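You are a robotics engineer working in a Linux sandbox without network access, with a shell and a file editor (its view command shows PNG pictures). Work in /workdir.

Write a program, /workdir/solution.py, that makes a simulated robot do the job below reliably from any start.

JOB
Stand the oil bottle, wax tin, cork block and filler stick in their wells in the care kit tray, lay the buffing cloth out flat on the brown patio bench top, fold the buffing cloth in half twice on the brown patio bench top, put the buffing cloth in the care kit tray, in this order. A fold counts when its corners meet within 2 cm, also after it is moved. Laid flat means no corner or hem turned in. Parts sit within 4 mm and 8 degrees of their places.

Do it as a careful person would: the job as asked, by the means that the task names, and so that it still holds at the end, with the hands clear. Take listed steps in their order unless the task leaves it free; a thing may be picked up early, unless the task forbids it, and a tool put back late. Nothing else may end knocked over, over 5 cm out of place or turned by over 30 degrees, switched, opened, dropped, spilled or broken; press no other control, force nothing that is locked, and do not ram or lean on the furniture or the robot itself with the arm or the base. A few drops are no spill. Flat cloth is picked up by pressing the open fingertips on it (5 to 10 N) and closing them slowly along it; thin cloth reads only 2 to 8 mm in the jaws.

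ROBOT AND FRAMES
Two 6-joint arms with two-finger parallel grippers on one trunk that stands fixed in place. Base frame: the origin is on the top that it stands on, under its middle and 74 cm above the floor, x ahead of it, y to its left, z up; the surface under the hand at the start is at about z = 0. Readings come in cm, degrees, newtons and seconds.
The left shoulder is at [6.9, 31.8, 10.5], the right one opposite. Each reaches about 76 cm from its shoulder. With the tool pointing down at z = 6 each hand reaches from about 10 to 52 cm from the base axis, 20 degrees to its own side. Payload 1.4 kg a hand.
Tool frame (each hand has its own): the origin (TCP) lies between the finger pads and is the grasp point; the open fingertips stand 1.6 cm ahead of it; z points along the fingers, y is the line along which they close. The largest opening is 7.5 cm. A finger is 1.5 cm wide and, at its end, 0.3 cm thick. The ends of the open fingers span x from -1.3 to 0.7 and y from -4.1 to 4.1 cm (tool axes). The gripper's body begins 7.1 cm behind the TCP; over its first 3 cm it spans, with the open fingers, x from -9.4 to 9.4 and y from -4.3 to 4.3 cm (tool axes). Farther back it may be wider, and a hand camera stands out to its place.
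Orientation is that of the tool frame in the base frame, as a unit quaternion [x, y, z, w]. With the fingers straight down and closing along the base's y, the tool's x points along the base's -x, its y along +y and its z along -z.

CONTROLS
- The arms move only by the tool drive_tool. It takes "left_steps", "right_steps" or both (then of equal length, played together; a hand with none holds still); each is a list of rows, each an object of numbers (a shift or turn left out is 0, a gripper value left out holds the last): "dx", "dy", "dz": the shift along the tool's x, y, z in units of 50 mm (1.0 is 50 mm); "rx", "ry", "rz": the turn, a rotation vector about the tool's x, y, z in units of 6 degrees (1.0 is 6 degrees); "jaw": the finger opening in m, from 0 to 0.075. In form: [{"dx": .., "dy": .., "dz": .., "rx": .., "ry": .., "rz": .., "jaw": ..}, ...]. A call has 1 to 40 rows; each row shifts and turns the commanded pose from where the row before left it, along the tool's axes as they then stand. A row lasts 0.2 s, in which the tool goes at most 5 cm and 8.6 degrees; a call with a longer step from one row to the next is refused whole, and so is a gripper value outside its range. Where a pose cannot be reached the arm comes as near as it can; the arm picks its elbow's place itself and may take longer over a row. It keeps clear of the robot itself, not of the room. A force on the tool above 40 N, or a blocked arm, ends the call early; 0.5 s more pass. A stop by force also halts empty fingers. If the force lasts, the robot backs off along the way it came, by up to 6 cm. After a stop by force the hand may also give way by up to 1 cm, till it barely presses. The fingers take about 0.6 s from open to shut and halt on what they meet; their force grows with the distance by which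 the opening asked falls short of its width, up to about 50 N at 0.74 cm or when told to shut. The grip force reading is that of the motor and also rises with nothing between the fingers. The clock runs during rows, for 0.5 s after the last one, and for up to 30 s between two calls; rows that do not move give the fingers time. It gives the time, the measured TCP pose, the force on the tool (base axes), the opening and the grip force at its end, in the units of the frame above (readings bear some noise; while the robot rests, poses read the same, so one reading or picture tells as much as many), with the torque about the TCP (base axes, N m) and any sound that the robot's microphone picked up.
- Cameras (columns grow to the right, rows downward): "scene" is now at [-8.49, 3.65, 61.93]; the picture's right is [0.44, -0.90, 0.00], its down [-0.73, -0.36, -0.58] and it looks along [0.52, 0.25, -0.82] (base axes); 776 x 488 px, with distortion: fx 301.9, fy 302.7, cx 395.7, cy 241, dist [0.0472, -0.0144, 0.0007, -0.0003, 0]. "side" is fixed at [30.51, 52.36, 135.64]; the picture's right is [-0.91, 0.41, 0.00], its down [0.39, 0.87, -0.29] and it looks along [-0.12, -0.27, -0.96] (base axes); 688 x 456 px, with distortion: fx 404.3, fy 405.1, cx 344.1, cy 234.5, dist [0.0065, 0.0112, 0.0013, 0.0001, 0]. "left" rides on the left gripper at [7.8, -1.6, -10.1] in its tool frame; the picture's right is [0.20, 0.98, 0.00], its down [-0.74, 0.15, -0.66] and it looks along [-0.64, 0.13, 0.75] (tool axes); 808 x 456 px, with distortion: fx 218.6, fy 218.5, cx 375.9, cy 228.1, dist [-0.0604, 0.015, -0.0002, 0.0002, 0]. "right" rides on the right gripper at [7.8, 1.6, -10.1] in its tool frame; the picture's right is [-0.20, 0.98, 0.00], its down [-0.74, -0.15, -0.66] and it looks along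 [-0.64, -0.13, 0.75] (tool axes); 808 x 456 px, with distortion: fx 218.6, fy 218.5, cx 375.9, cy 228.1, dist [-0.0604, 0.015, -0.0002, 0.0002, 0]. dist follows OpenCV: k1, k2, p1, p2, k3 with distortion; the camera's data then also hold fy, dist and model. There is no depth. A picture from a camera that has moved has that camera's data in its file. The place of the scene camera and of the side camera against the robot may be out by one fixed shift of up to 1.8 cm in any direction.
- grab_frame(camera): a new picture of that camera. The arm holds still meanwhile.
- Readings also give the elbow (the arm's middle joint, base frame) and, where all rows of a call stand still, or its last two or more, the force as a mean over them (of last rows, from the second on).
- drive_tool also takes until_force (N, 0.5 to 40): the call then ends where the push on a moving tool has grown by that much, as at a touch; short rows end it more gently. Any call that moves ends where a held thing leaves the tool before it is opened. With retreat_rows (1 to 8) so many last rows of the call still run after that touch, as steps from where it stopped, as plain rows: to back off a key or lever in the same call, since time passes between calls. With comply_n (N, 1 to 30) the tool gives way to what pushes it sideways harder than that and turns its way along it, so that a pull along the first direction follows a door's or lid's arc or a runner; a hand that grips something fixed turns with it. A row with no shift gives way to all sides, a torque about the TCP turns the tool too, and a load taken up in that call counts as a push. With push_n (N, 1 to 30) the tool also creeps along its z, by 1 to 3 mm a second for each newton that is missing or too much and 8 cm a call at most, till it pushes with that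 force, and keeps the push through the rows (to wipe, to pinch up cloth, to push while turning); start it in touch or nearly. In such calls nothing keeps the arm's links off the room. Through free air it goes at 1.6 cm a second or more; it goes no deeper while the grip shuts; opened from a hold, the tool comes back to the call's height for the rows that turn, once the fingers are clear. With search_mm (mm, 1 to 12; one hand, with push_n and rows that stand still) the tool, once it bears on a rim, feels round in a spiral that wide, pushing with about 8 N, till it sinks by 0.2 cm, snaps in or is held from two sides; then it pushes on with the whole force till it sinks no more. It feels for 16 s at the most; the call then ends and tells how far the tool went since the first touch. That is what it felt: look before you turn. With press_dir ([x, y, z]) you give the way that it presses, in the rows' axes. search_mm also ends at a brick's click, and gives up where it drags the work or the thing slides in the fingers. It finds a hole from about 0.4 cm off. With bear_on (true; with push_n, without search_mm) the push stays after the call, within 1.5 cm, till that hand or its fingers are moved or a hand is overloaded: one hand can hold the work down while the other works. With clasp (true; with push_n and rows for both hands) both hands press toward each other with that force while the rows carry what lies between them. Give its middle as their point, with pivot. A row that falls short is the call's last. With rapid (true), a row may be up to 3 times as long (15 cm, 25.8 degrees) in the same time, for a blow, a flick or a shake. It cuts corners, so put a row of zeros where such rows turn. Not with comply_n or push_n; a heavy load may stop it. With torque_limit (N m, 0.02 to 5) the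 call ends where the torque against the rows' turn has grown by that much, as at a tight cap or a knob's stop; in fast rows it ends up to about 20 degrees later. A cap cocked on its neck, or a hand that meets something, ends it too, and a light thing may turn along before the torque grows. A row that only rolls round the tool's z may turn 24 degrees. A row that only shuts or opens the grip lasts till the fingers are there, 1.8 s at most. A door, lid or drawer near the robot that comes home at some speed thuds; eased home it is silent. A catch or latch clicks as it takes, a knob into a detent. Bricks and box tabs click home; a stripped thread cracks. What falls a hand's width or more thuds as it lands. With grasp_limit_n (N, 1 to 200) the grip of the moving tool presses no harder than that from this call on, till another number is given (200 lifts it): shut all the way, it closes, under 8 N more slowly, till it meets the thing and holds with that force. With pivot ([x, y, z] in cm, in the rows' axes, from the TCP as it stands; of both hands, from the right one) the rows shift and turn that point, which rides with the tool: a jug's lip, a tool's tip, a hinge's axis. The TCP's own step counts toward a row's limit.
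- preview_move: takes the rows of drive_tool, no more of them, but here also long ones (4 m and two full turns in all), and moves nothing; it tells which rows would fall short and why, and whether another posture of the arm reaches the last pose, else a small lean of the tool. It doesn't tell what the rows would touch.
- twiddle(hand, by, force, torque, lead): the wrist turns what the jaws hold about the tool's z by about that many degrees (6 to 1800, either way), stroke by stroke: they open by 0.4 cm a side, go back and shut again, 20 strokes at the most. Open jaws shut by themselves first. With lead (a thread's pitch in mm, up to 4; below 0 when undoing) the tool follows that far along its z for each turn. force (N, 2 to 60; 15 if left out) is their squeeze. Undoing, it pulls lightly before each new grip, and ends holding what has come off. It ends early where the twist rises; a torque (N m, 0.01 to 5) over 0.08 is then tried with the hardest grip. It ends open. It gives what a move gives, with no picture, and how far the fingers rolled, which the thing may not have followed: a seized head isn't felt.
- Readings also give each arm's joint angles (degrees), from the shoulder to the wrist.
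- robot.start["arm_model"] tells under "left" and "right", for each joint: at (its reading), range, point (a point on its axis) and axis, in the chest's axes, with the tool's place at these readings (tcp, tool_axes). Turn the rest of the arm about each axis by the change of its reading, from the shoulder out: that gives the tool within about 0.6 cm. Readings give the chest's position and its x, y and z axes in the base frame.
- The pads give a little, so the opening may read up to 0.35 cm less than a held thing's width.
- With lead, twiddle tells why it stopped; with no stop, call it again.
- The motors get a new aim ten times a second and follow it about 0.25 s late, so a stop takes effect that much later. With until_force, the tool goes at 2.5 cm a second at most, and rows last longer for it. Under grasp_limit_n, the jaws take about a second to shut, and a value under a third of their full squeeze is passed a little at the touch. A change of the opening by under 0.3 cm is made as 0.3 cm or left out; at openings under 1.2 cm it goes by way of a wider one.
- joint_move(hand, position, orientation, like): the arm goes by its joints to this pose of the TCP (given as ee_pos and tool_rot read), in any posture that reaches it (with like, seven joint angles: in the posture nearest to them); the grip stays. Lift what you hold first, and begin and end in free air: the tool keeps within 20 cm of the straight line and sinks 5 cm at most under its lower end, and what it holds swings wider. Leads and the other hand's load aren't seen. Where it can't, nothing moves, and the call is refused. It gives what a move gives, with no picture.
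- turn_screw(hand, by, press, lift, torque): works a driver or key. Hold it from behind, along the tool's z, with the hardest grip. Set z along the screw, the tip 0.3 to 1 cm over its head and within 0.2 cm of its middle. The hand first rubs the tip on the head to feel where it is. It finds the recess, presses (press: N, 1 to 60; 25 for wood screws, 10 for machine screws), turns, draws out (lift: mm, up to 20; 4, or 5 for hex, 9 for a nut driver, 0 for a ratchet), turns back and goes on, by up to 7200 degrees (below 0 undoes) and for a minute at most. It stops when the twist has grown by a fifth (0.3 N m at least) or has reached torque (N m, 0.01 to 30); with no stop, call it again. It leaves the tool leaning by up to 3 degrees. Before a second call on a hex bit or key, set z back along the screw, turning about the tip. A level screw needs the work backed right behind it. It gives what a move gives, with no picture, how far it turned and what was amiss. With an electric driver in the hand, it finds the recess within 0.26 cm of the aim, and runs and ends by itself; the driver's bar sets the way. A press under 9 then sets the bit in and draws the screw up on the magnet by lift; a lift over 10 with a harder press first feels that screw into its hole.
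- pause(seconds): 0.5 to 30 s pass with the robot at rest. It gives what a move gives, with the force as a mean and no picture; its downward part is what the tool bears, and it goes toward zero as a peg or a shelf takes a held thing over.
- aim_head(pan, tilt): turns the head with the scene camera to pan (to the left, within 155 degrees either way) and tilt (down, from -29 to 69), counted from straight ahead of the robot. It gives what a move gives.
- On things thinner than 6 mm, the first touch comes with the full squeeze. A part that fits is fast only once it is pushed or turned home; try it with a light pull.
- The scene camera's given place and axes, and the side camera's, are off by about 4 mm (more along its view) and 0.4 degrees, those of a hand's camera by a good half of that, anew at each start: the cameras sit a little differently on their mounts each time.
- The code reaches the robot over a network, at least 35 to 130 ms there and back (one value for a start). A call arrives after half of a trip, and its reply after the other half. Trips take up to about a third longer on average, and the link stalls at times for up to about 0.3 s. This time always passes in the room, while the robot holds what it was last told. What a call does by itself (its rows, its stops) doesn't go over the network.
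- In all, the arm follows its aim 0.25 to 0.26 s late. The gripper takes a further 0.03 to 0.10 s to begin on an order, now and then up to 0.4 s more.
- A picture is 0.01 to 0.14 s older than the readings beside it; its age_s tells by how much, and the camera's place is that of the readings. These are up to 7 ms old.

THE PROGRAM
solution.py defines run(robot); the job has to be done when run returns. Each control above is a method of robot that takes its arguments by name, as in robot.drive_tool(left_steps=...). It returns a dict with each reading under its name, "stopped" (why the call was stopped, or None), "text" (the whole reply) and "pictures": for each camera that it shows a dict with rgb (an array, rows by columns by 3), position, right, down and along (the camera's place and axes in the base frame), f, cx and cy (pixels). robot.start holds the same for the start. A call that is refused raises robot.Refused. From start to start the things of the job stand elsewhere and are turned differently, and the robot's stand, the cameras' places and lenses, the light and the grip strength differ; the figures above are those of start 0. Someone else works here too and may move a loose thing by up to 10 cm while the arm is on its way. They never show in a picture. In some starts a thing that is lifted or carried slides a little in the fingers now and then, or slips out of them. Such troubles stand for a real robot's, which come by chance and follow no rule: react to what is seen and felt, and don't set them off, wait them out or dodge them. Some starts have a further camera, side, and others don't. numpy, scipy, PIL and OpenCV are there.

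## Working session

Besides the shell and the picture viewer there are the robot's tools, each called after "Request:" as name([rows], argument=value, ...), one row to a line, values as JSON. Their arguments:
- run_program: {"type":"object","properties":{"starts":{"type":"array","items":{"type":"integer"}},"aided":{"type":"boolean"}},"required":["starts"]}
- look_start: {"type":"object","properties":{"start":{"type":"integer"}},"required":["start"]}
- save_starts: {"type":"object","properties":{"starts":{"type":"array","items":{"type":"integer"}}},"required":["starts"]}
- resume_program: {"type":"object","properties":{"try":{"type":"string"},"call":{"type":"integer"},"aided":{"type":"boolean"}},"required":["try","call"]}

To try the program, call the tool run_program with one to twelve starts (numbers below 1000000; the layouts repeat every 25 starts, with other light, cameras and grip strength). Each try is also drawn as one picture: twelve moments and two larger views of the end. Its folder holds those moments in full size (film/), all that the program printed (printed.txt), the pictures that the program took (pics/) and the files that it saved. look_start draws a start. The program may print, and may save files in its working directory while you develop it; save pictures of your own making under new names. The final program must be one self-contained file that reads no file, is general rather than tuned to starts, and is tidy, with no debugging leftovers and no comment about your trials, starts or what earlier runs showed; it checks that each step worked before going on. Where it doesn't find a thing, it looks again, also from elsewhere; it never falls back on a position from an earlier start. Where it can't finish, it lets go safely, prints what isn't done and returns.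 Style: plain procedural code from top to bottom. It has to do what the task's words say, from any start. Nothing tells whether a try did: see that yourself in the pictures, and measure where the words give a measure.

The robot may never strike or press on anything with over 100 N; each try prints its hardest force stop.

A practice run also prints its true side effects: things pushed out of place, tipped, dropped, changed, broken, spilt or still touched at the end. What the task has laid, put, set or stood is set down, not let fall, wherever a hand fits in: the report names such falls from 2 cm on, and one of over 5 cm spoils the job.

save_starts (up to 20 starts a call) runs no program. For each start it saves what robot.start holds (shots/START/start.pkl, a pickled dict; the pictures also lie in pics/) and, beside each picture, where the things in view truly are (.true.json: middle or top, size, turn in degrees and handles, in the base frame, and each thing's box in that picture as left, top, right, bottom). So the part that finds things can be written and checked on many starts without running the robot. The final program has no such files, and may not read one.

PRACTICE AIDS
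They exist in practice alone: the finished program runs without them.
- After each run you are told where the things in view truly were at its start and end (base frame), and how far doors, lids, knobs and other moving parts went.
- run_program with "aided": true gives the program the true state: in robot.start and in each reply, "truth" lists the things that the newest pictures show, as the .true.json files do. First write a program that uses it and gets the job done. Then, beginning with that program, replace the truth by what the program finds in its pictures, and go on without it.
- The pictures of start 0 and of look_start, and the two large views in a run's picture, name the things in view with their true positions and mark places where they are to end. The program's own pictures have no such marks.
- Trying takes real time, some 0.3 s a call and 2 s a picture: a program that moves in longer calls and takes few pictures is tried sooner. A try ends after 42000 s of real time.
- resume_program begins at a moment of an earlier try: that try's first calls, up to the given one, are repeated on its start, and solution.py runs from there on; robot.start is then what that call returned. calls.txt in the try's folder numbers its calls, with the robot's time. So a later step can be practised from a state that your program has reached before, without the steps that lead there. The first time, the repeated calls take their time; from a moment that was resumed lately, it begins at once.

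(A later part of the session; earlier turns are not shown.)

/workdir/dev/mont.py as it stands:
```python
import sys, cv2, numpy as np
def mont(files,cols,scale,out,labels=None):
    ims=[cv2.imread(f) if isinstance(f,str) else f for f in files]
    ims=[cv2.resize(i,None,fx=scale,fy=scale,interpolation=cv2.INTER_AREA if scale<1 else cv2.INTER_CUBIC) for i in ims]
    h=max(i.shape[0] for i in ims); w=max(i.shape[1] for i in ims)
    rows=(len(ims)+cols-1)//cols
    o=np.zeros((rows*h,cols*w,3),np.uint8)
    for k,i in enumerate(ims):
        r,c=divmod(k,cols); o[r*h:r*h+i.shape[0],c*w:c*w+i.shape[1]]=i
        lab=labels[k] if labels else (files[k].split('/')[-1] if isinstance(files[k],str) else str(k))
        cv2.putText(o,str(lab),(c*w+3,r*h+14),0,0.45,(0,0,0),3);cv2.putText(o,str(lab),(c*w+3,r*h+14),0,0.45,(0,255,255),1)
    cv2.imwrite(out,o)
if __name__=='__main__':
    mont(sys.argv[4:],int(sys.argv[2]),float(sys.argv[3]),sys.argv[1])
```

```bash
cd /workdir/dev; cat show.py; python3 show.py 117_start137,117_start139,117_start147 flat 9 1.6 2>&1 | tail -3; grep -v "^   C\|press\|^aim" ../runs/117_start137/log.txt | cut -c1-170 | head -120
```

```text
"""show.py run[,run] [tagfilter] : top views of the logged scene/side pictures"""
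import sys; sys.path.insert(0,'/workdir/dev')
from dbg import *
from mont import mont
import glob
def top(v,xs=(5,65),ys=(-58,12),cell=.22,z=0.2):
    G=grid_points(xs,ys,cell,z)[::-1,::-1]; im=sample(v.rgb.astype(np.float32),project(v,G)).astype(np.uint8)[:,:,::-1].copy()
    t=v.truth.get('buffing cloth')
    if t:
        for k,p in enumerate(t['own_corners']):
            p=on_plane(v,project(v,np.array(p,float)),z); c=(int((G[0,0,1]-p[1])/cell),int((G[0,0,0]-p[0])/cell)); cv2.circle(im,c,2,(0,0,255),-1); cv2.putText(im,str(k),(c[0]+3,c[1]),0,.4,(255,0,0),1)
    for h,p in getattr(v,'spots',{}).items():
        a,b=[tip_of(p)+s*2*p[1][:,1] for s in (1,-1)]; cv2.line(im,*[(int((G[0,0,1]-q[1])/cell),int((G[0,0,0]-q[0])/cell)) for q in (a,b)],(0,160,0) if h=='left' else (255,0,255),2)
    return im
if __name__=='__main__':
    ims=[];lab=[]; tags=sys.argv[2].split(',') if len(sys.argv)>2 else None
    for d in sorted(sum([glob.glob(f'/workdir/runs/{r}*') for r in sys.argv[1].split(',')],[])):
        run=d.split('/')[-1]; job,V=load(run,lambda v:v.tag)
        for v in V:
            if v.tag and (not tags or any(v.tag.startswith(t) for t in tags)):
                if v.cam=='side': v.pose=v.given[0]+job.scene_error[:3],v.given[1]
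                ims.append(top(v) if v.cam not in HANDS else cv2.resize(v.rgb[20:340,170:580,::-1],(319,273))); lab.append(run[9:]+' '+v.tag)
    mont(ims,int(sys.argv[3]) if len(sys.argv)>3 else min(5,len(ims)),float(sys.argv[4]) if len(sys.argv)>4 else 1,'/workdir/dev/m1.png',lab)
tray [-0. -0.  0.]
known oil bottle 0.48 -0.31
spot oil bottle False 1.28
known wax tin 0.35 0.2
spot wax tin False 1.33
known cork block 0.38 0.03
spot cork block False 1.51
known filler stick 0.35 0.02
spot filler stick False 1.48
plan oil bottle True left 6.9 32 336 3.9 [54.41  3.31 -0.  ] [-0. -0.  1.]
hover 0.68 [ 0.41 -0.34 -0.29]
held [0.62 0.65 0.65 0.69] [-0.15 -0.08 -0.21] [ 0.13  0.18 -0.07]
held [0.63 0.67 0.67 0.66] [-0.01  0.02 -0.02] [ 0.    0.2  -0.01]
off [-0.13  0.59  4.7 ] [  0.88   0.47 -23.76]
off [ 0.1  -0.19  3.51] [ -0.07  -0.31 -23.75]
off [-0.02 -0.1   2.35] [ -0.03  -0.12 -23.73]
down [ 0.11 -0.16  0.53]
down [ 0.11 -0.16  0.53]
down [ 0.11 -0.16  0.53]
down [ 0.14 -0.12 -0.04]
tray [-0.  0.  0.]
known oil bottle 0.78 0.45
known wax tin 0.72 0.61
known cork block 0.8 0.65
known filler stick 0.76 0.7
DONE oil bottle 106.0 64
tray [ 0. -0.  0.]
known oil bottle 0.74 0.45
known wax tin 0.71 0.62
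known cork block 0.83 0.66
known filler stick 0.76 0.72
plan wax tin False right 2.8 4 12 5.4 [ 45.85 -11.75  -0.01] [0. 0. 1.]
hover 0.83 [ 0.37 -0.42 -0.54]
held [0.39 0.55 0.54 0.56] [ 0.16 -0.24  0.01] [0.28 0.63 0.03]
held [0.72 0.73 0.77 0.75] [ 0.01 -0.01 -0.05] [-0.01  0.16  0.01]
tray [ 0. -0.  0.]
known oil bottle 0.77 0.46
known wax tin 0.57 0.67
known cork block 0.82 0.65
known filler stick 0.81 0.72
plan wax tin True left 9.6 24 0 5.4 [ 27.01 -11.93  -0.01] [-0.  0.  1.]
hover 0.66 [-0.44  0.04  0.33]
held [0.48 0.66 0.53 0.52] [-0.5  -0.11  0.45] [ 0.35  0.69 -0.14]
held [0.4  0.76 0.78 0.72] [0.27 0.05 0.55] [-0.49 -1.2   0.22]
off [-0.67  0.55  4.41] [  0.47   1.18 -48.08]
off [0.01 0.07 3.45] [  0.21   0.13 -47.97]
off [-0.05  0.06  2.37] [  0.08   0.06 -47.7 ]
down [ 0.07 -0.06  0.59]
down [ 0.07 -0.06  0.59]
down [ 0.07 -0.06  0.59]
down [ 0.02 -0.04 -0.04]
tray [-0.  0.  0.]
known oil bottle 0.75 0.47
known wax tin 0.65 0.61
known cork block 0.85 0.65
known filler stick 0.78 0.72
DONE wax tin 187.2 112
tray [-0. -0.  0.]
known oil bottle 0.74 0.47
known wax tin 0.61 0.6
known cork block 0.83 0.66
known filler stick 0.79 0.71
plan cork block False left 4.6 12 270 5.6 [49.16 11.52 -0.01] [0. 0. 1.]
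hover 0.72 [ 0.09 -0.21 -0.34]
held [0.6  0.86 0.61 0.68] [-0.49  0.02  0.21] [-0.1  -1.52  0.11]
held [0.89 0.91 0.89 0.89] [-0.05  0.02  0.04] [-0.02 -0.23 -0.08]
tray [ 0. -0.  0.]
known oil bottle 0.79 0.46
known wax tin 0.66 0.62
known cork block 0.94 0.5
known filler stick 0.76 0.71
plan cork block True left 4.8 12 0 3.6 [ 23.73 -11.64  -0.21] [-0.  0.  1.]
hover 0.67 [-0.87  0.25  0.17]
held [0.4  0.8  0.63 0.7 ] [-0.48 -0.08 -0.11] [ 0.07  0.46 -0.18]
held [0.93 0.93 0.93 0.88] [-0.03 -0.02 -0.05] [-0.01 -0.36 -0.15]
off [-0.85 -0.04  4.99] [-0.63  0.03  0.07]
off [-0.11 -0.04  3.25] [-0.14  0.26  0.34]
off [-0.02 -0.07  2.54] [-0.14  0.04  0.25]
down [-0.   -0.04  0.55]
down [-0.   -0.04  0.55]
down [-0.   -0.04  0.55]
down [-0.01 -0.03  0.13]
tray [-0.  0.  0.]
known oil bottle 0.77 0.46
known wax tin 0.66 0.61
known cork block 0.78 0.51
known filler stick 0.76 0.71
DONE cork block 269.5 160
tray [ 0. -0.  0.]
known oil bottle 0.76 0.44
known wax tin 0.65 0.61
known cork block 0.79 0.46
known filler stick 0.8 0.72
plan filler stick True left 6.9 28 312 1.8 [ 39.99 -10.31  -0.02] [-0.  0.  1.]
hover 0.73 [-0.05 -0.3  -0.02]
held [0.86 0.86 0.86 0.89] [-0.12 -0.07  0.01] [ 0.13 -0.26 -0.04]
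held [0.81 0.79 0.61 0.84] [-0.03  0.01  0.02] [-0.07 -0.15  0.03]
off [-0.68  0.27  4.44] [ 0.52  0.72 11.92]
off [-0.12 -0.01  3.26] [ 0.36  0.23 11.96]
off [-0.09 -0.16  2.1 ] [-0.05  0.24 11.62]
off [-0.04 -0.16  2.2 ] [-0.09  0.08 11.59]
down [ 0.1  -0.07  0.59]
down [ 0.1  -0.07  0.59]
down [ 0.1  -0.07  0.59]
down [ 0.14 -0.04 -0.2 ]
tray [-0. -0.  0.]
known oil bottle 0.77 0.46
known wax tin 0.64 0.6
known cork block 0.82 0.46
known filler stick 0.66 0.43
DONE filler stick 314.9 191
@0 flat call 196 t 322 open 0.21 cover 0.20
STOPPED drive_tool stopped in row 6 (left hand): the held thing left the tool; the commanded pose is now the measured one
  pinch left [ 6.6 57.2] yaw -6 tilt 0 off [-0.2 -0.8  0.3] w 0.42
@1 flat call 215 t 378 open 0.34 cover 0.33
hold 23.3
lay [[47.0, -11.0], [19.0, -28.0]] -60 True 
  pinch left [ 44.4 -12. ] yaw -45 tilt 28 off [ 0.2 -0.1  0.1] w 0.34
  pinch right [ 21.2 -25.6] yaw -60 tilt 16 off [-0.2 -0.   0. ] w 0.23
apart 37.4 [(15, 7), (0, 0)]
```

```bash
cd /workdir/dev; python3 show.py 117_start137,117_start139,117_start147 flat 9 0.75 2>&1 | tail -3; for s in 137 139 147; do echo == $s; grep "^@\|^lay\|^apart\|TROU\|STOPPED\|SHORT\|turn round" ../runs/117_start$s/log.txt | cut -c1-130 | sed 's/ call [0-9]*//; s/sides.*//' | paste -sd' ' | sed 's/@/\n@/g' | cut -c1-200; done
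```

```text
== 137

@0 flat t 322 open 0.21 cover 0.20 STOPPED drive_tool stopped in row 6 (left hand): the held thing left the tool; the commanded pose is now the measured one 
@1 flat t 378 open 0.34 cover 0.33 lay [[47.0, -11.0], [19.0, -28.0]] -60 True  apart 37.4 [(15, 7), (0, 0)] 
@2 flat t 433 open 0.58 cover 0.58 lay [[37.0, -4.0], [25.0, -30.0]] -25 False  apart 26.2 [(30, 30), (0, 0)] 
@3 flat t 495 open 0.84 cover 0.86  lay [[47.0, -4.0], [46.0, -37.0]] -2 True  apart 28.2 [(0, 0), (0, 0)] 
@4 flat t 544 open 0.84 cover 0.83  lay [[21.0, -4.0], [22.0, -39.0]] 2 False  apart 27.0 [(0, 0), (0, 0)] 
@5 flat t 591 open 0.79 cover 0.82  lay [[47.0, -3.0], [48.0, -37.0]] 1 True  STOPPED drive_tool stopped in row 7 (right hand): the held thing left the tool; the commanded pose is now the measured one
@6 flat t 637 open 0.87 cover 0.84  turn round 
@7 flat t 661 open 0.71 cover 0.71 lay [[17.0, -20.0], [36.0, -45.0]] 38 False  STOPPED drive_tool stopped in row 2 (right hand): the held thing left the tool; the commanded pose is now the measured o
@8 flat t 708 open 0.77 cover 0.78  lay [[46.0, -3.0], [46.0, -37.0]] 1 True  apart 28.3 [(0, 0), (0, 0)] 
@9 flat t 756 open 0.86 cover 0.83  lay [[22.0, -4.0], [20.0, -38.0]] -4 False  apart 27.1 [(0, 0), (0, 0)] 
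@10 flat t 799 open 0.8 cover 0.81  lay [[49.0, -8.0], [48.0, -39.0]] -2 True  STOPPED drive_tool stopped in row 7 (left hand): the held thing left the tool; the commanded pose is now the measured one
@11 flat t 867 open 0.71 cover 0.71 lay [[27.0, -3.0], [28.0, -36.0]] 1 False  apart 28.7 [(-90, -90), (0, 0)] 
@12 flat t 914 open 0.71 cover 0.72 turn round 
@13 flat t 938 open 0.74 cover 0.73 lay [[47.0, -4.0], [51.0, -31.0]] 9 True  STOPPED drive_tool stopped in row 5 (left hand): the held thing left the tool; the commanded pose is now the measured one 
@14 flat t 1001 open 0.82 cover 0.83  lay [[21.0, -6.0], [21.0, -31.0]] 1 False  STOPPED drive_tool stopped in row 8 (right hand): the held thing left the tool; the commanded pose is now the measured 
@15 flat t 1080 open 0.67 cover 0.67 lay [[49.0, -7.0], [43.0, -34.0]] -12 True  STOPPED drive_tool stopped in row 6 (left hand): the held thing left the tool; the commanded pose is now the measured o
@16 flat t 1133 open 0.7 cover 0.71 lay [[20.0, -7.0], [23.0, -33.0]] 7 False  STOPPED drive_tool stopped in row 6 (left hand): the held thing left the tool; the commanded pose is now the measured one
@17 flat t 1204 open 0.64 cover 0.64
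== 139

@0 flat t 275 open 0.21 cover 0.19 
@1 flat t 321 open 0.37 cover 0.34 lay [[46.0, -0.0], [20.0, -11.0]] -67 False  apart 26.5 [(0, 0), (0, 0)] 
@2 flat t 370 open 0.34 cover 0.33 lay [[22.0, -1.0], [34.0, -31.0]] 21 True  STOPPED drive_tool stopped in row 5 (right hand): the held thing left the tool; the commanded pose is now the measured one
@3 flat t 429 open 0.63 cover 0.60 lay [[32.0, -10.0], [32.0, -31.0]] 1 False  apart 18.3 [(0, 0), (0, 0)] 
@4 flat t 477 open 0.65 cover 0.66 lay [[40.0, 1.0], [50.0, -23.0]] 23 True  STOPPED drive_tool stopped in row 7 (right hand): the held thing left the tool; the commanded pose is now the measured one 
@5 flat t 525 open 0.77 cover 0.79  lay [[22.0, -1.0], [21.0, -26.0]] -3 False  apart 19.5 [(0, 0), (0, 0)] 
@6 flat t 572 open 0.69 cover 0.70 lay [[55.0, -1.0], [45.0, -27.0]] -20 True  apart 23.1 [(0, 0), (0, 0)] 
@7 flat t 620 open 0.8 cover 0.81  lay [[22.0, -2.0], [20.0, -26.0]] -4 False  apart 19.5 [(0, 0), (0, 0)] 
@8 flat t 666 open 0.59 cover 0.59 turn round 
@9 flat t 690 open 0.74 cover 0.75 lay [[43.0, -4.0], [59.0, -31.0]] 30 True  apart 25.5 [(-15, -15), (0, 0)] 
@10 flat t 744 open 0.81 cover 0.82  lay [[34.0, 4.0], [24.0, -26.0]] -17 False  apart 29.6 [(-75, -75), (0, 0)] 
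@11 flat t 790 open 0.72 cover 0.73 lay [[40.0, -5.0], [46.0, -36.0]] 11 True  STOPPED drive_tool stopped in row 4 (left hand): the held thing left the tool; the commanded pose is now the measured one
@12 flat t 844 open 0.83 cover 0.81  lay [[26.0, -1.0], [22.0, -28.0]] -9 False  apart 21.2 [(0, 0), (0, 0)] 
@13 flat t 892 open 0.59 cover 0.58 turn round 
@14 flat t 915 open 0.58 cover 0.57 lay [[20.0, -16.0], [32.0, -40.0]] 26 False  apart 29.8 [(-90, -90), (0, 0)] 
@15 flat t 969 open 0.78 cover 0.79  lay [[48.0, -3.0], [45.0, -34.0]] -7 True  apart 26.3 [(0, 0), (0, 0)] 
@16 flat t 1017 open 0.91 cover 0.94  
@17 flat t 1060 open 0.94 cover 0.96  STOPPED drive_tool stopped in row 3 (left hand): the force on the tool passed its limit at 40 N (the readings are from after the s TROUBLE stopped in row 3 (left 
== 147

@0 flat t 239 open 0.21 cover 0.20 
@1 flat t 290 open 0.45 cover 0.45 lay [[53.0, -8.0], [25.0, -30.0]] -52 True  apart 32.2 [(0, 0), (0, 0)] 
@2 flat t 358 open 0.72 cover 0.73 lay [[27.0, -9.0], [35.0, -36.0]] 16 False  apart 23.5 [(0, 0), (0, 0)] 
@3 flat t 404 open 0.7 cover 0.72 lay [[49.0, -4.0], [44.0, -31.0]] -10 True  apart 26.5 [(0, 0), (0, 0)] 
@4 flat t 452 open 0.77 cover 0.78  lay [[22.0, -2.0], [32.0, -34.0]] 17 False  apart 30.0 [(0, 0), (0, 0)] 
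@5 flat t 499 open 0.65 cover 0.69 lay [[48.0, -9.0], [36.0, -39.0]] -23 True  apart 28.3 [(0, 0), (0, 0)] 
@6 flat t 549 open 0.84 cover 0.86  lay [[22.0, -1.0], [29.0, -35.0]] 13 False  apart 28.7 [(0, 0), (0, 0)] 
@7 flat t 598 open 0.74 cover 0.78  lay [[47.0, -4.0], [46.0, -34.0]] -2 True  apart 25.9 [(0, 0), (0, 0)] 
@8 flat t 658 open 0.79 cover 0.79  lay [[29.0, 3.0], [26.0, -32.0]] -5 False  apart 30.7 [(-90, -90), (0, 0)] 
@9 flat t 703 open 0.79 cover 0.81  turn round 
@10 flat t 726 open 0.76 cover 0.76  lay [[46.0, -2.0], [17.0, -18.0]] -60 False  apart 27.7 [(0, 0), (0, 0)] 
@11 flat t 770 open 0.78 cover 0.79  lay [[45.0, -3.0], [45.0, -32.0]] 0 True  STOPPED drive_tool stopped in row 7 (right hand): the held thing left the tool; the commanded pose is now the measured on
@12 flat t 819 open 0.92 cover 0.94  lay [[21.0, 2.0], [22.0, -33.0]] 1 False  STOPPED drive_tool stopped in row 7 (left hand): the held thing left the tool; the commanded pose is now the measured one
@13 flat t 866 open 0.8 cover 0.82  lay [[47.0, 0.0], [43.0, -35.0]] -6 True  apart 31.7 [(0, 0), (90, 90)] 
@14 flat t 911 open 0.87 cover 0.89  lay [[24.0, -5.0], [32.0, -38.0]] 12 False  STOPPED drive_tool stopped in row 7 (left hand): the held thing left the tool; the commanded pose is now the measured o
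@15 flat t 960 open 0.77 cover 0.79  lay [[48.0, -2.0], [42.0, -37.0]] -10 True  apart 28.4 [(0, 0), (0, 0)] 
@16 flat t 1007 open 0.86 cover 0.87  lay [[23.0, -2.0], [28.0, -34.0]] 9 False  STOPPED drive_tool stopped in row 7 (right hand): the held thing left the tool; the commanded pose is now the measured 
@17 flat t 1051 open 0.72 cover 0.75 lay [[48.0, -3.0], [45.0, -30.0]] -6 True  apart 22.6 [(0, 0), (0, 0)]
```

View /workdir/dev/m1.png

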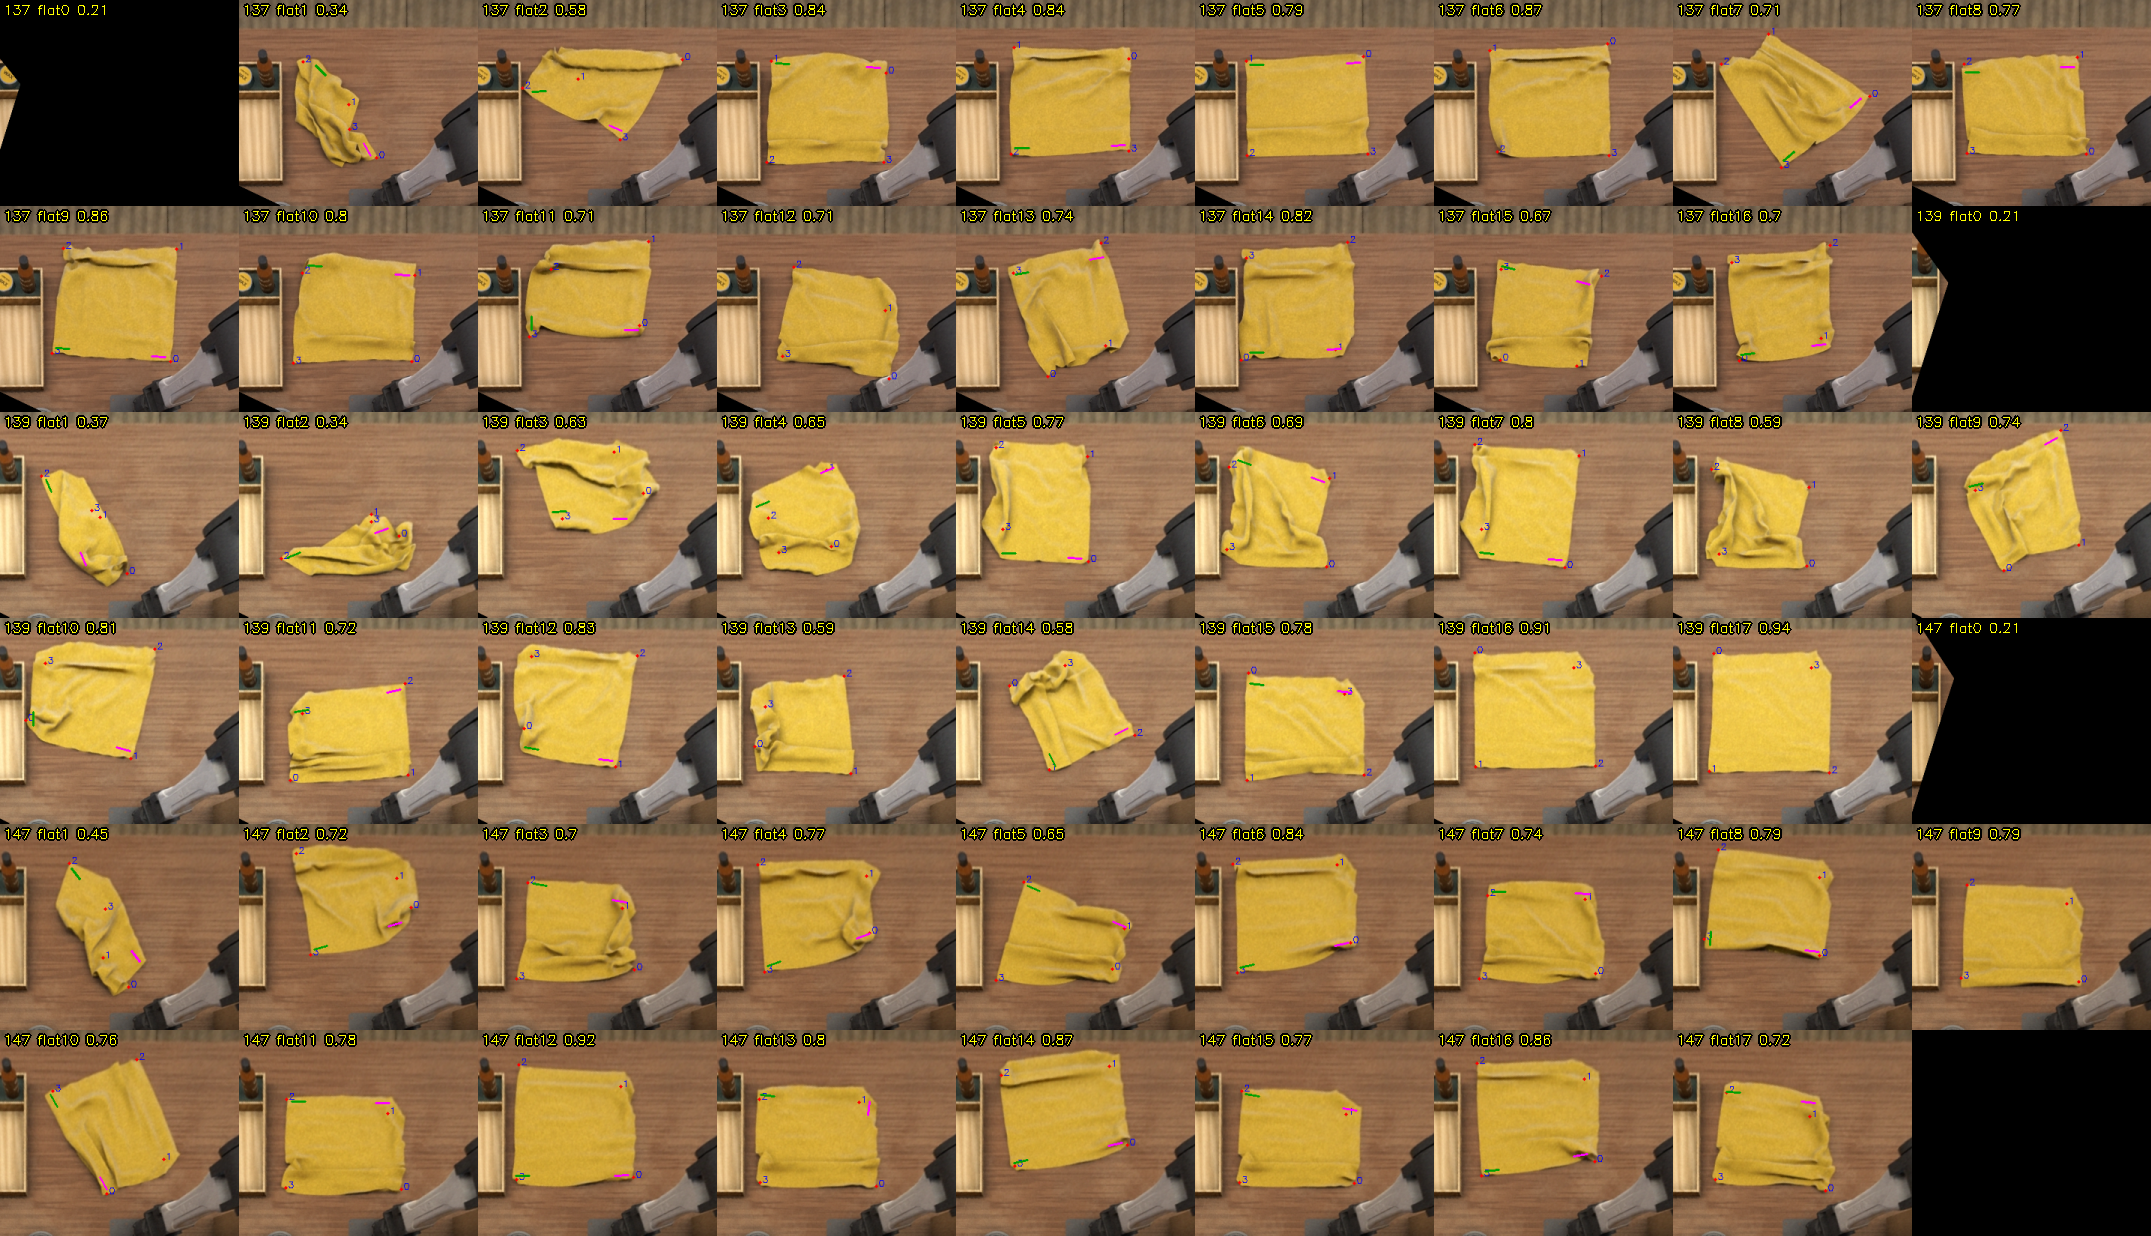

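```bash
cd /workdir/dev; python3 show.py 117_start140,117_start141,117_start145,117_start146 flat 10 0.68 2>&1 | tail -3; for s in 138 140 142 143 146 148; do echo == $s; grep "^@\|TROU\|STOPPED\|SHORT\|tent\|centre\|pinch" ../runs/117_start$s/log.txt | awk '/@.* fold/{f=1} f' | cut -c1-190 | head -14; done
```

```text
== 138
@16 fold call 483 t 955 open 0.51 cover 0.52 sides [17.5 35.3 17.8 35.5] gaps [0.5 0.2 0.4 0.1] pairs [ 0.9  1.4 35.  35.1 35.3 35.5] w [4.03, 4.01]
@17 fold call 489 t 978 open 0.5 cover 0.51 sides [36.3 17.7 34.9 16.7] gaps [0.4 0.6 0.2 0.1] pairs [ 0.8  1.4 34.9 35.  35.2 35.2] w [0.0, 0.0]
  centre left 21.0 18.4 0.4
  centre right 16.9 19.3 -0.2
  pinch left [ 33.7 -13.8] yaw -67 tilt 30 off [ 0.4 -0.   0.5] w 0.26
  pinch right [ 39. -27.] yaw -67 tilt 13 off [0.8 0.1 0. ] w 0.05
TROUBLE the fingers don't get hold of the cloth's middle
@18 flat call 513 t 1029 open 0.48 cover 0.48
STOPPED drive_tool stopped in row 7 (right hand): the held thing left the tool; the commanded pose is now the measured one
  pinch left [46.6 -8. ] yaw -70 tilt 24 off [0.1 0.2 0.3] w 0.36
  pinch right [ 21.4 -17.8] yaw -55 tilt 12 off [-0.8 -0.6 -0.2] w 0.19
STOPPED drive_tool stopped in row 5 (right hand): the held thing left the tool; the commanded pose is now the measured one
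TROUBLE stopped in row 5 (right hand): the held thing left the tool; the commanded pose is now the measured one
@19 flat call 531 t 1071 open 0.43 cover 0.42
== 140
@16 fold call 498 t 969 open 0.51 cover 0.50 sides [17.3 36.1 17.4 35.3] gaps [0.3 0.5 0.2 0.6] pairs [ 0.7  1.7 35.2 35.3 35.5 35.5] w [4.03, 3.95]
@17 fold call 504 t 992 open 0.5 cover 0.49 sides [36.  17.4 35.2 15.9] gaps [0.3 0.5 0.3 0.2] pairs [ 0.7  1.6 35.3 35.3 35.6 35.7] w [0.0, 0.0]
  centre left 19.8 18.9 0.2
  centre right 16.4 19.4 -0.4
  pinch left [ 33.4 -13.8] yaw -66 tilt 30 off [0.1 0.1 0.3] w 0.38
  pinch right [ 38.6 -26.3] yaw -66 tilt 13 off [0.4 0.2 0. ] w 0.32
@18 shut call 525 t 1034 open 0.45 pairs [ 1.1  2.  31.4 31.9 32.2 32.7] w [0.35, 0.32]
  tent [[15.0, 15.1], [12.8, 13.8]]
@19 tent call 530 t 1037 open 0.39 pairs [ 1.1  1.9 25.1 25.7 26.1 26.6] w [0.35, 0.32]
@20 hang call 533 t 1043 open 0.07 pairs [1.3 1.4 1.9 1.9 2.  2.5] w [0.35, 0.28]
@21 fold call 538 t 1057 open 0.26 cover 0.26 sides [18.  17.8 17.5 17.3] gaps [1.4 0.4 0.4 0.7] pairs [0.4 0.7 1.4 1.5 1.9 1.9] w [4.06, 3.99]
@22 stow call 545 t 1078 open 0.26 cover 0.28 sides [19.2 17.5 19.  17.9] gaps [1.2 0.7 1.  0.2] pairs [0.4 0.7 1.4 1.5 1.9 1.9] w [4.06, 7.49]
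STOPPED drive_tool stopped in row 7 (left hand): the held thing left the tool; the commanded pose is now the measured one
@23 stow call 558 t 1106 open 0.26 cover 0.27 sides [18.7 18.3 18.3 17. ] gaps [1.1 0.6 0.6 0.2] pairs [0.5 1.6 1.7 1.7 2.2 2.3] w [3.46, 7.49]
== 142
@8 fold call 308 t 574 open 0.51 cover 0.51 sides [17.1 35.4 17.3 35.9] gaps [1.1 0.1 0.3 0.7] pairs [ 1.4  1.5 34.6 35.1 35.5 36. ] w [3.96, 3.94]
@9 fold call 314 t 598 open 0.51 cover 0.48 sides [35.2 17.3 35.8 16.2] gaps [1.9 0.8 0.2 0.9] pairs [ 1.3  1.5 34.7 35.2 35.5 36. ] w [0.0, 0.0]
  centre left 22.8 20.8 0.7
  centre right 17.6 19.2 -0.2
STOPPED drive_tool stopped in row 7 (left hand): the held thing left the tool; the commanded pose is now the measured one
  pinch left [ 33.7 -14.2] yaw -65 tilt 30 off [ 0.2 -0.4  0.6] w 0.48
  pinch right [ 39.4 -26.7] yaw -65 tilt 13 off [ 0.7  0.3 -0. ] w 0.23
TROUBLE the fingers don't get hold of the cloth's middle
@10 flat call 340 t 649 open 0.47 cover 0.44
  pinch left [ 46.  -10.2] yaw -68 tilt 28 off [ 0.2 -0.1  0.4] w 0.39
  pinch right [ 21. -19.] yaw -68 tilt 12 off [-0.2 -0.3 -0.1] w 0.32
@11 flat call 361 t 699 open 0.38 cover 0.37
STOPPED drive_tool stopped in row 6 (left hand): the held thing left the tool; the commanded pose is now the measured one
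  pinch left [31.2 -5.4] yaw -13 tilt 0 off [-0.1 -0.2  0.4] w 0.23
== 143
@12 fold call 447 t 806 open 0.52 cover 0.50 sides [15.3 35.3 19.1 35.4] gaps [0.5 0.1 0.6 0.4] pairs [ 0.6  3.4 34.6 35.2 35.4 36. ] w [4.02, 4.02]
TROUBLE the fold has come out askew
@13 flat call 448 t 806 open 0.52 cover 0.50
STOPPED drive_tool stopped in row 7 (left hand): the held thing left the tool; the commanded pose is now the measured one
  pinch left [40.4 -5.6] yaw -1 tilt 8 off [-0.  -1.   0.3] w 0.48
  pinch right [ 39.8 -34.2] yaw -1 tilt 0 off [ 0.2  0.6 -0.3] w 0.22
@14 flat call 470 t 854 open 0.94 cover 0.96 sides [32.3 35.5 34.4 34.8] gaps [0.7 1.5 1.2 0. ]
@15 flat call 493 t 898 open 0.95 cover 0.96 sides [33.9 35.4 34.2 33.3] gaps [0.  1.9 0.5 0.1]
@16 flat call 516 t 942 open 0.95 cover 0.98 sides [34.8 35.2 33.7 33.6] gaps [0.3 0.4 0.2 0.1]
  centre left 18.8 18.3 0.2
  centre right 16.9 18.2 0.2
  pinch left [37.2  0.5] yaw -90 tilt 0 off [-0.2  0.1  0.1] w 0.21
  pinch right [ 37.  -30.7] yaw -270 tilt 0 off [-0.3  0.1 -0.4] w 0.22
  tent [[14.3, 14.3], [12.8, 12.3]]
== 146
@9 fold call 380 t 704 open 0.5 cover 0.51 sides [17.6 35.8 17.3 34.8] gaps [0.4 1.7 0.2 0. ] pairs [ 0.9  1.  34.5 34.6 34.7 34.8] w [3.97, 3.97]
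@10 fold call 386 t 727 open 0.51 cover 0.48 sides [36.5 17.8 34.6 15.2] gaps [0.6 1.  0.4 0.1] pairs [ 0.9  1.  34.9 34.9 35.  35. ] w [0.0, 0.0]
  centre left 20.4 20.4 -0.7
  centre right 17.5 19.0 -0.5
STOPPED drive_tool stopped in row 7 (left hand): the held thing left the tool; the commanded pose is now the measured one
  pinch left [ 34.5 -14.5] yaw -68 tilt 30 off [ 0.1 -0.4  0.7] w 0.23
  pinch right [ 39.  -27.2] yaw -68 tilt 13 off [0.5 0.2 0.1] w 0.42
@11 shut call 409 t 770 open 0.46 pairs [ 1.1  1.6 31.2 31.8 32.4 33. ] w [0.23, 0.42]
  tent [[15.9, 8.0], [16.2, 14.5]]
@12 tent call 414 t 772 open 0.41 pairs [ 1.8  1.9 27.6 28.9 29.2 30.4] w [0.23, 0.19]
TROUBLE the cloth isn't held by its middle
@13 flat call 419 t 786 open 0.41 cover 0.38
  pinch left [ 44.8 -10.2] yaw -69 tilt 28 off [ 0.2 -0.3  0.6] w 0.44
  pinch right [ 23.2 -18.6] yaw -69 tilt 0 off [-0.3 -0.5 -0.3] w 0.0
== 148
@13 fold call 435 t 834 open 0.5 cover 0.51 sides [17.4 35.7 17.4 35.1] gaps [0.2 0.3 0.2 0.4] pairs [ 0.5  1.  34.7 34.8 35.2 35.3] w [4.0, 4.0]
@14 fold call 441 t 857 open 0.5 cover 0.50 sides [36.3 17.2 34.8 16.9] gaps [0.4 0.4 0.5 0.1] pairs [ 0.6  1.  34.8 34.9 35.2 35.4] w [0.0, 0.0]
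  centre left 20.5 19.0 -0.1
  centre right 17.0 18.9 -0.1
STOPPED drive_tool stopped in row 7 (left hand): the held thing left the tool; the commanded pose is now the measured one
  pinch left [ 33.4 -13.6] yaw -66 tilt 30 off [-0.1 -0.3  0.4] w 0.18
TROUBLE the fingers don't get hold of the cloth's middle
@15 flat call 459 t 889 open 0.49 cover 0.48
  pinch left [45.4 -7. ] yaw -64 tilt 24 off [0.1 0.2 0.3] w 0.37
  pinch right [ 21.  -19.4] yaw -49 tilt 16 off [-0.5  0.1  0.2] w 0.3
@16 flat call 479 t 936 open 0.31 cover 0.31
  pinch left [27.4 -0.8] yaw 5 tilt 8 off [ 0.2 -0.2  0.2] w 0.33
  pinch right [ 29.2 -28. ] yaw 5 tilt 0 off [-0.1  0.1 -0. ] w 0.22
@17 flat call 499 t 978 open 0.53 cover 0.52
```

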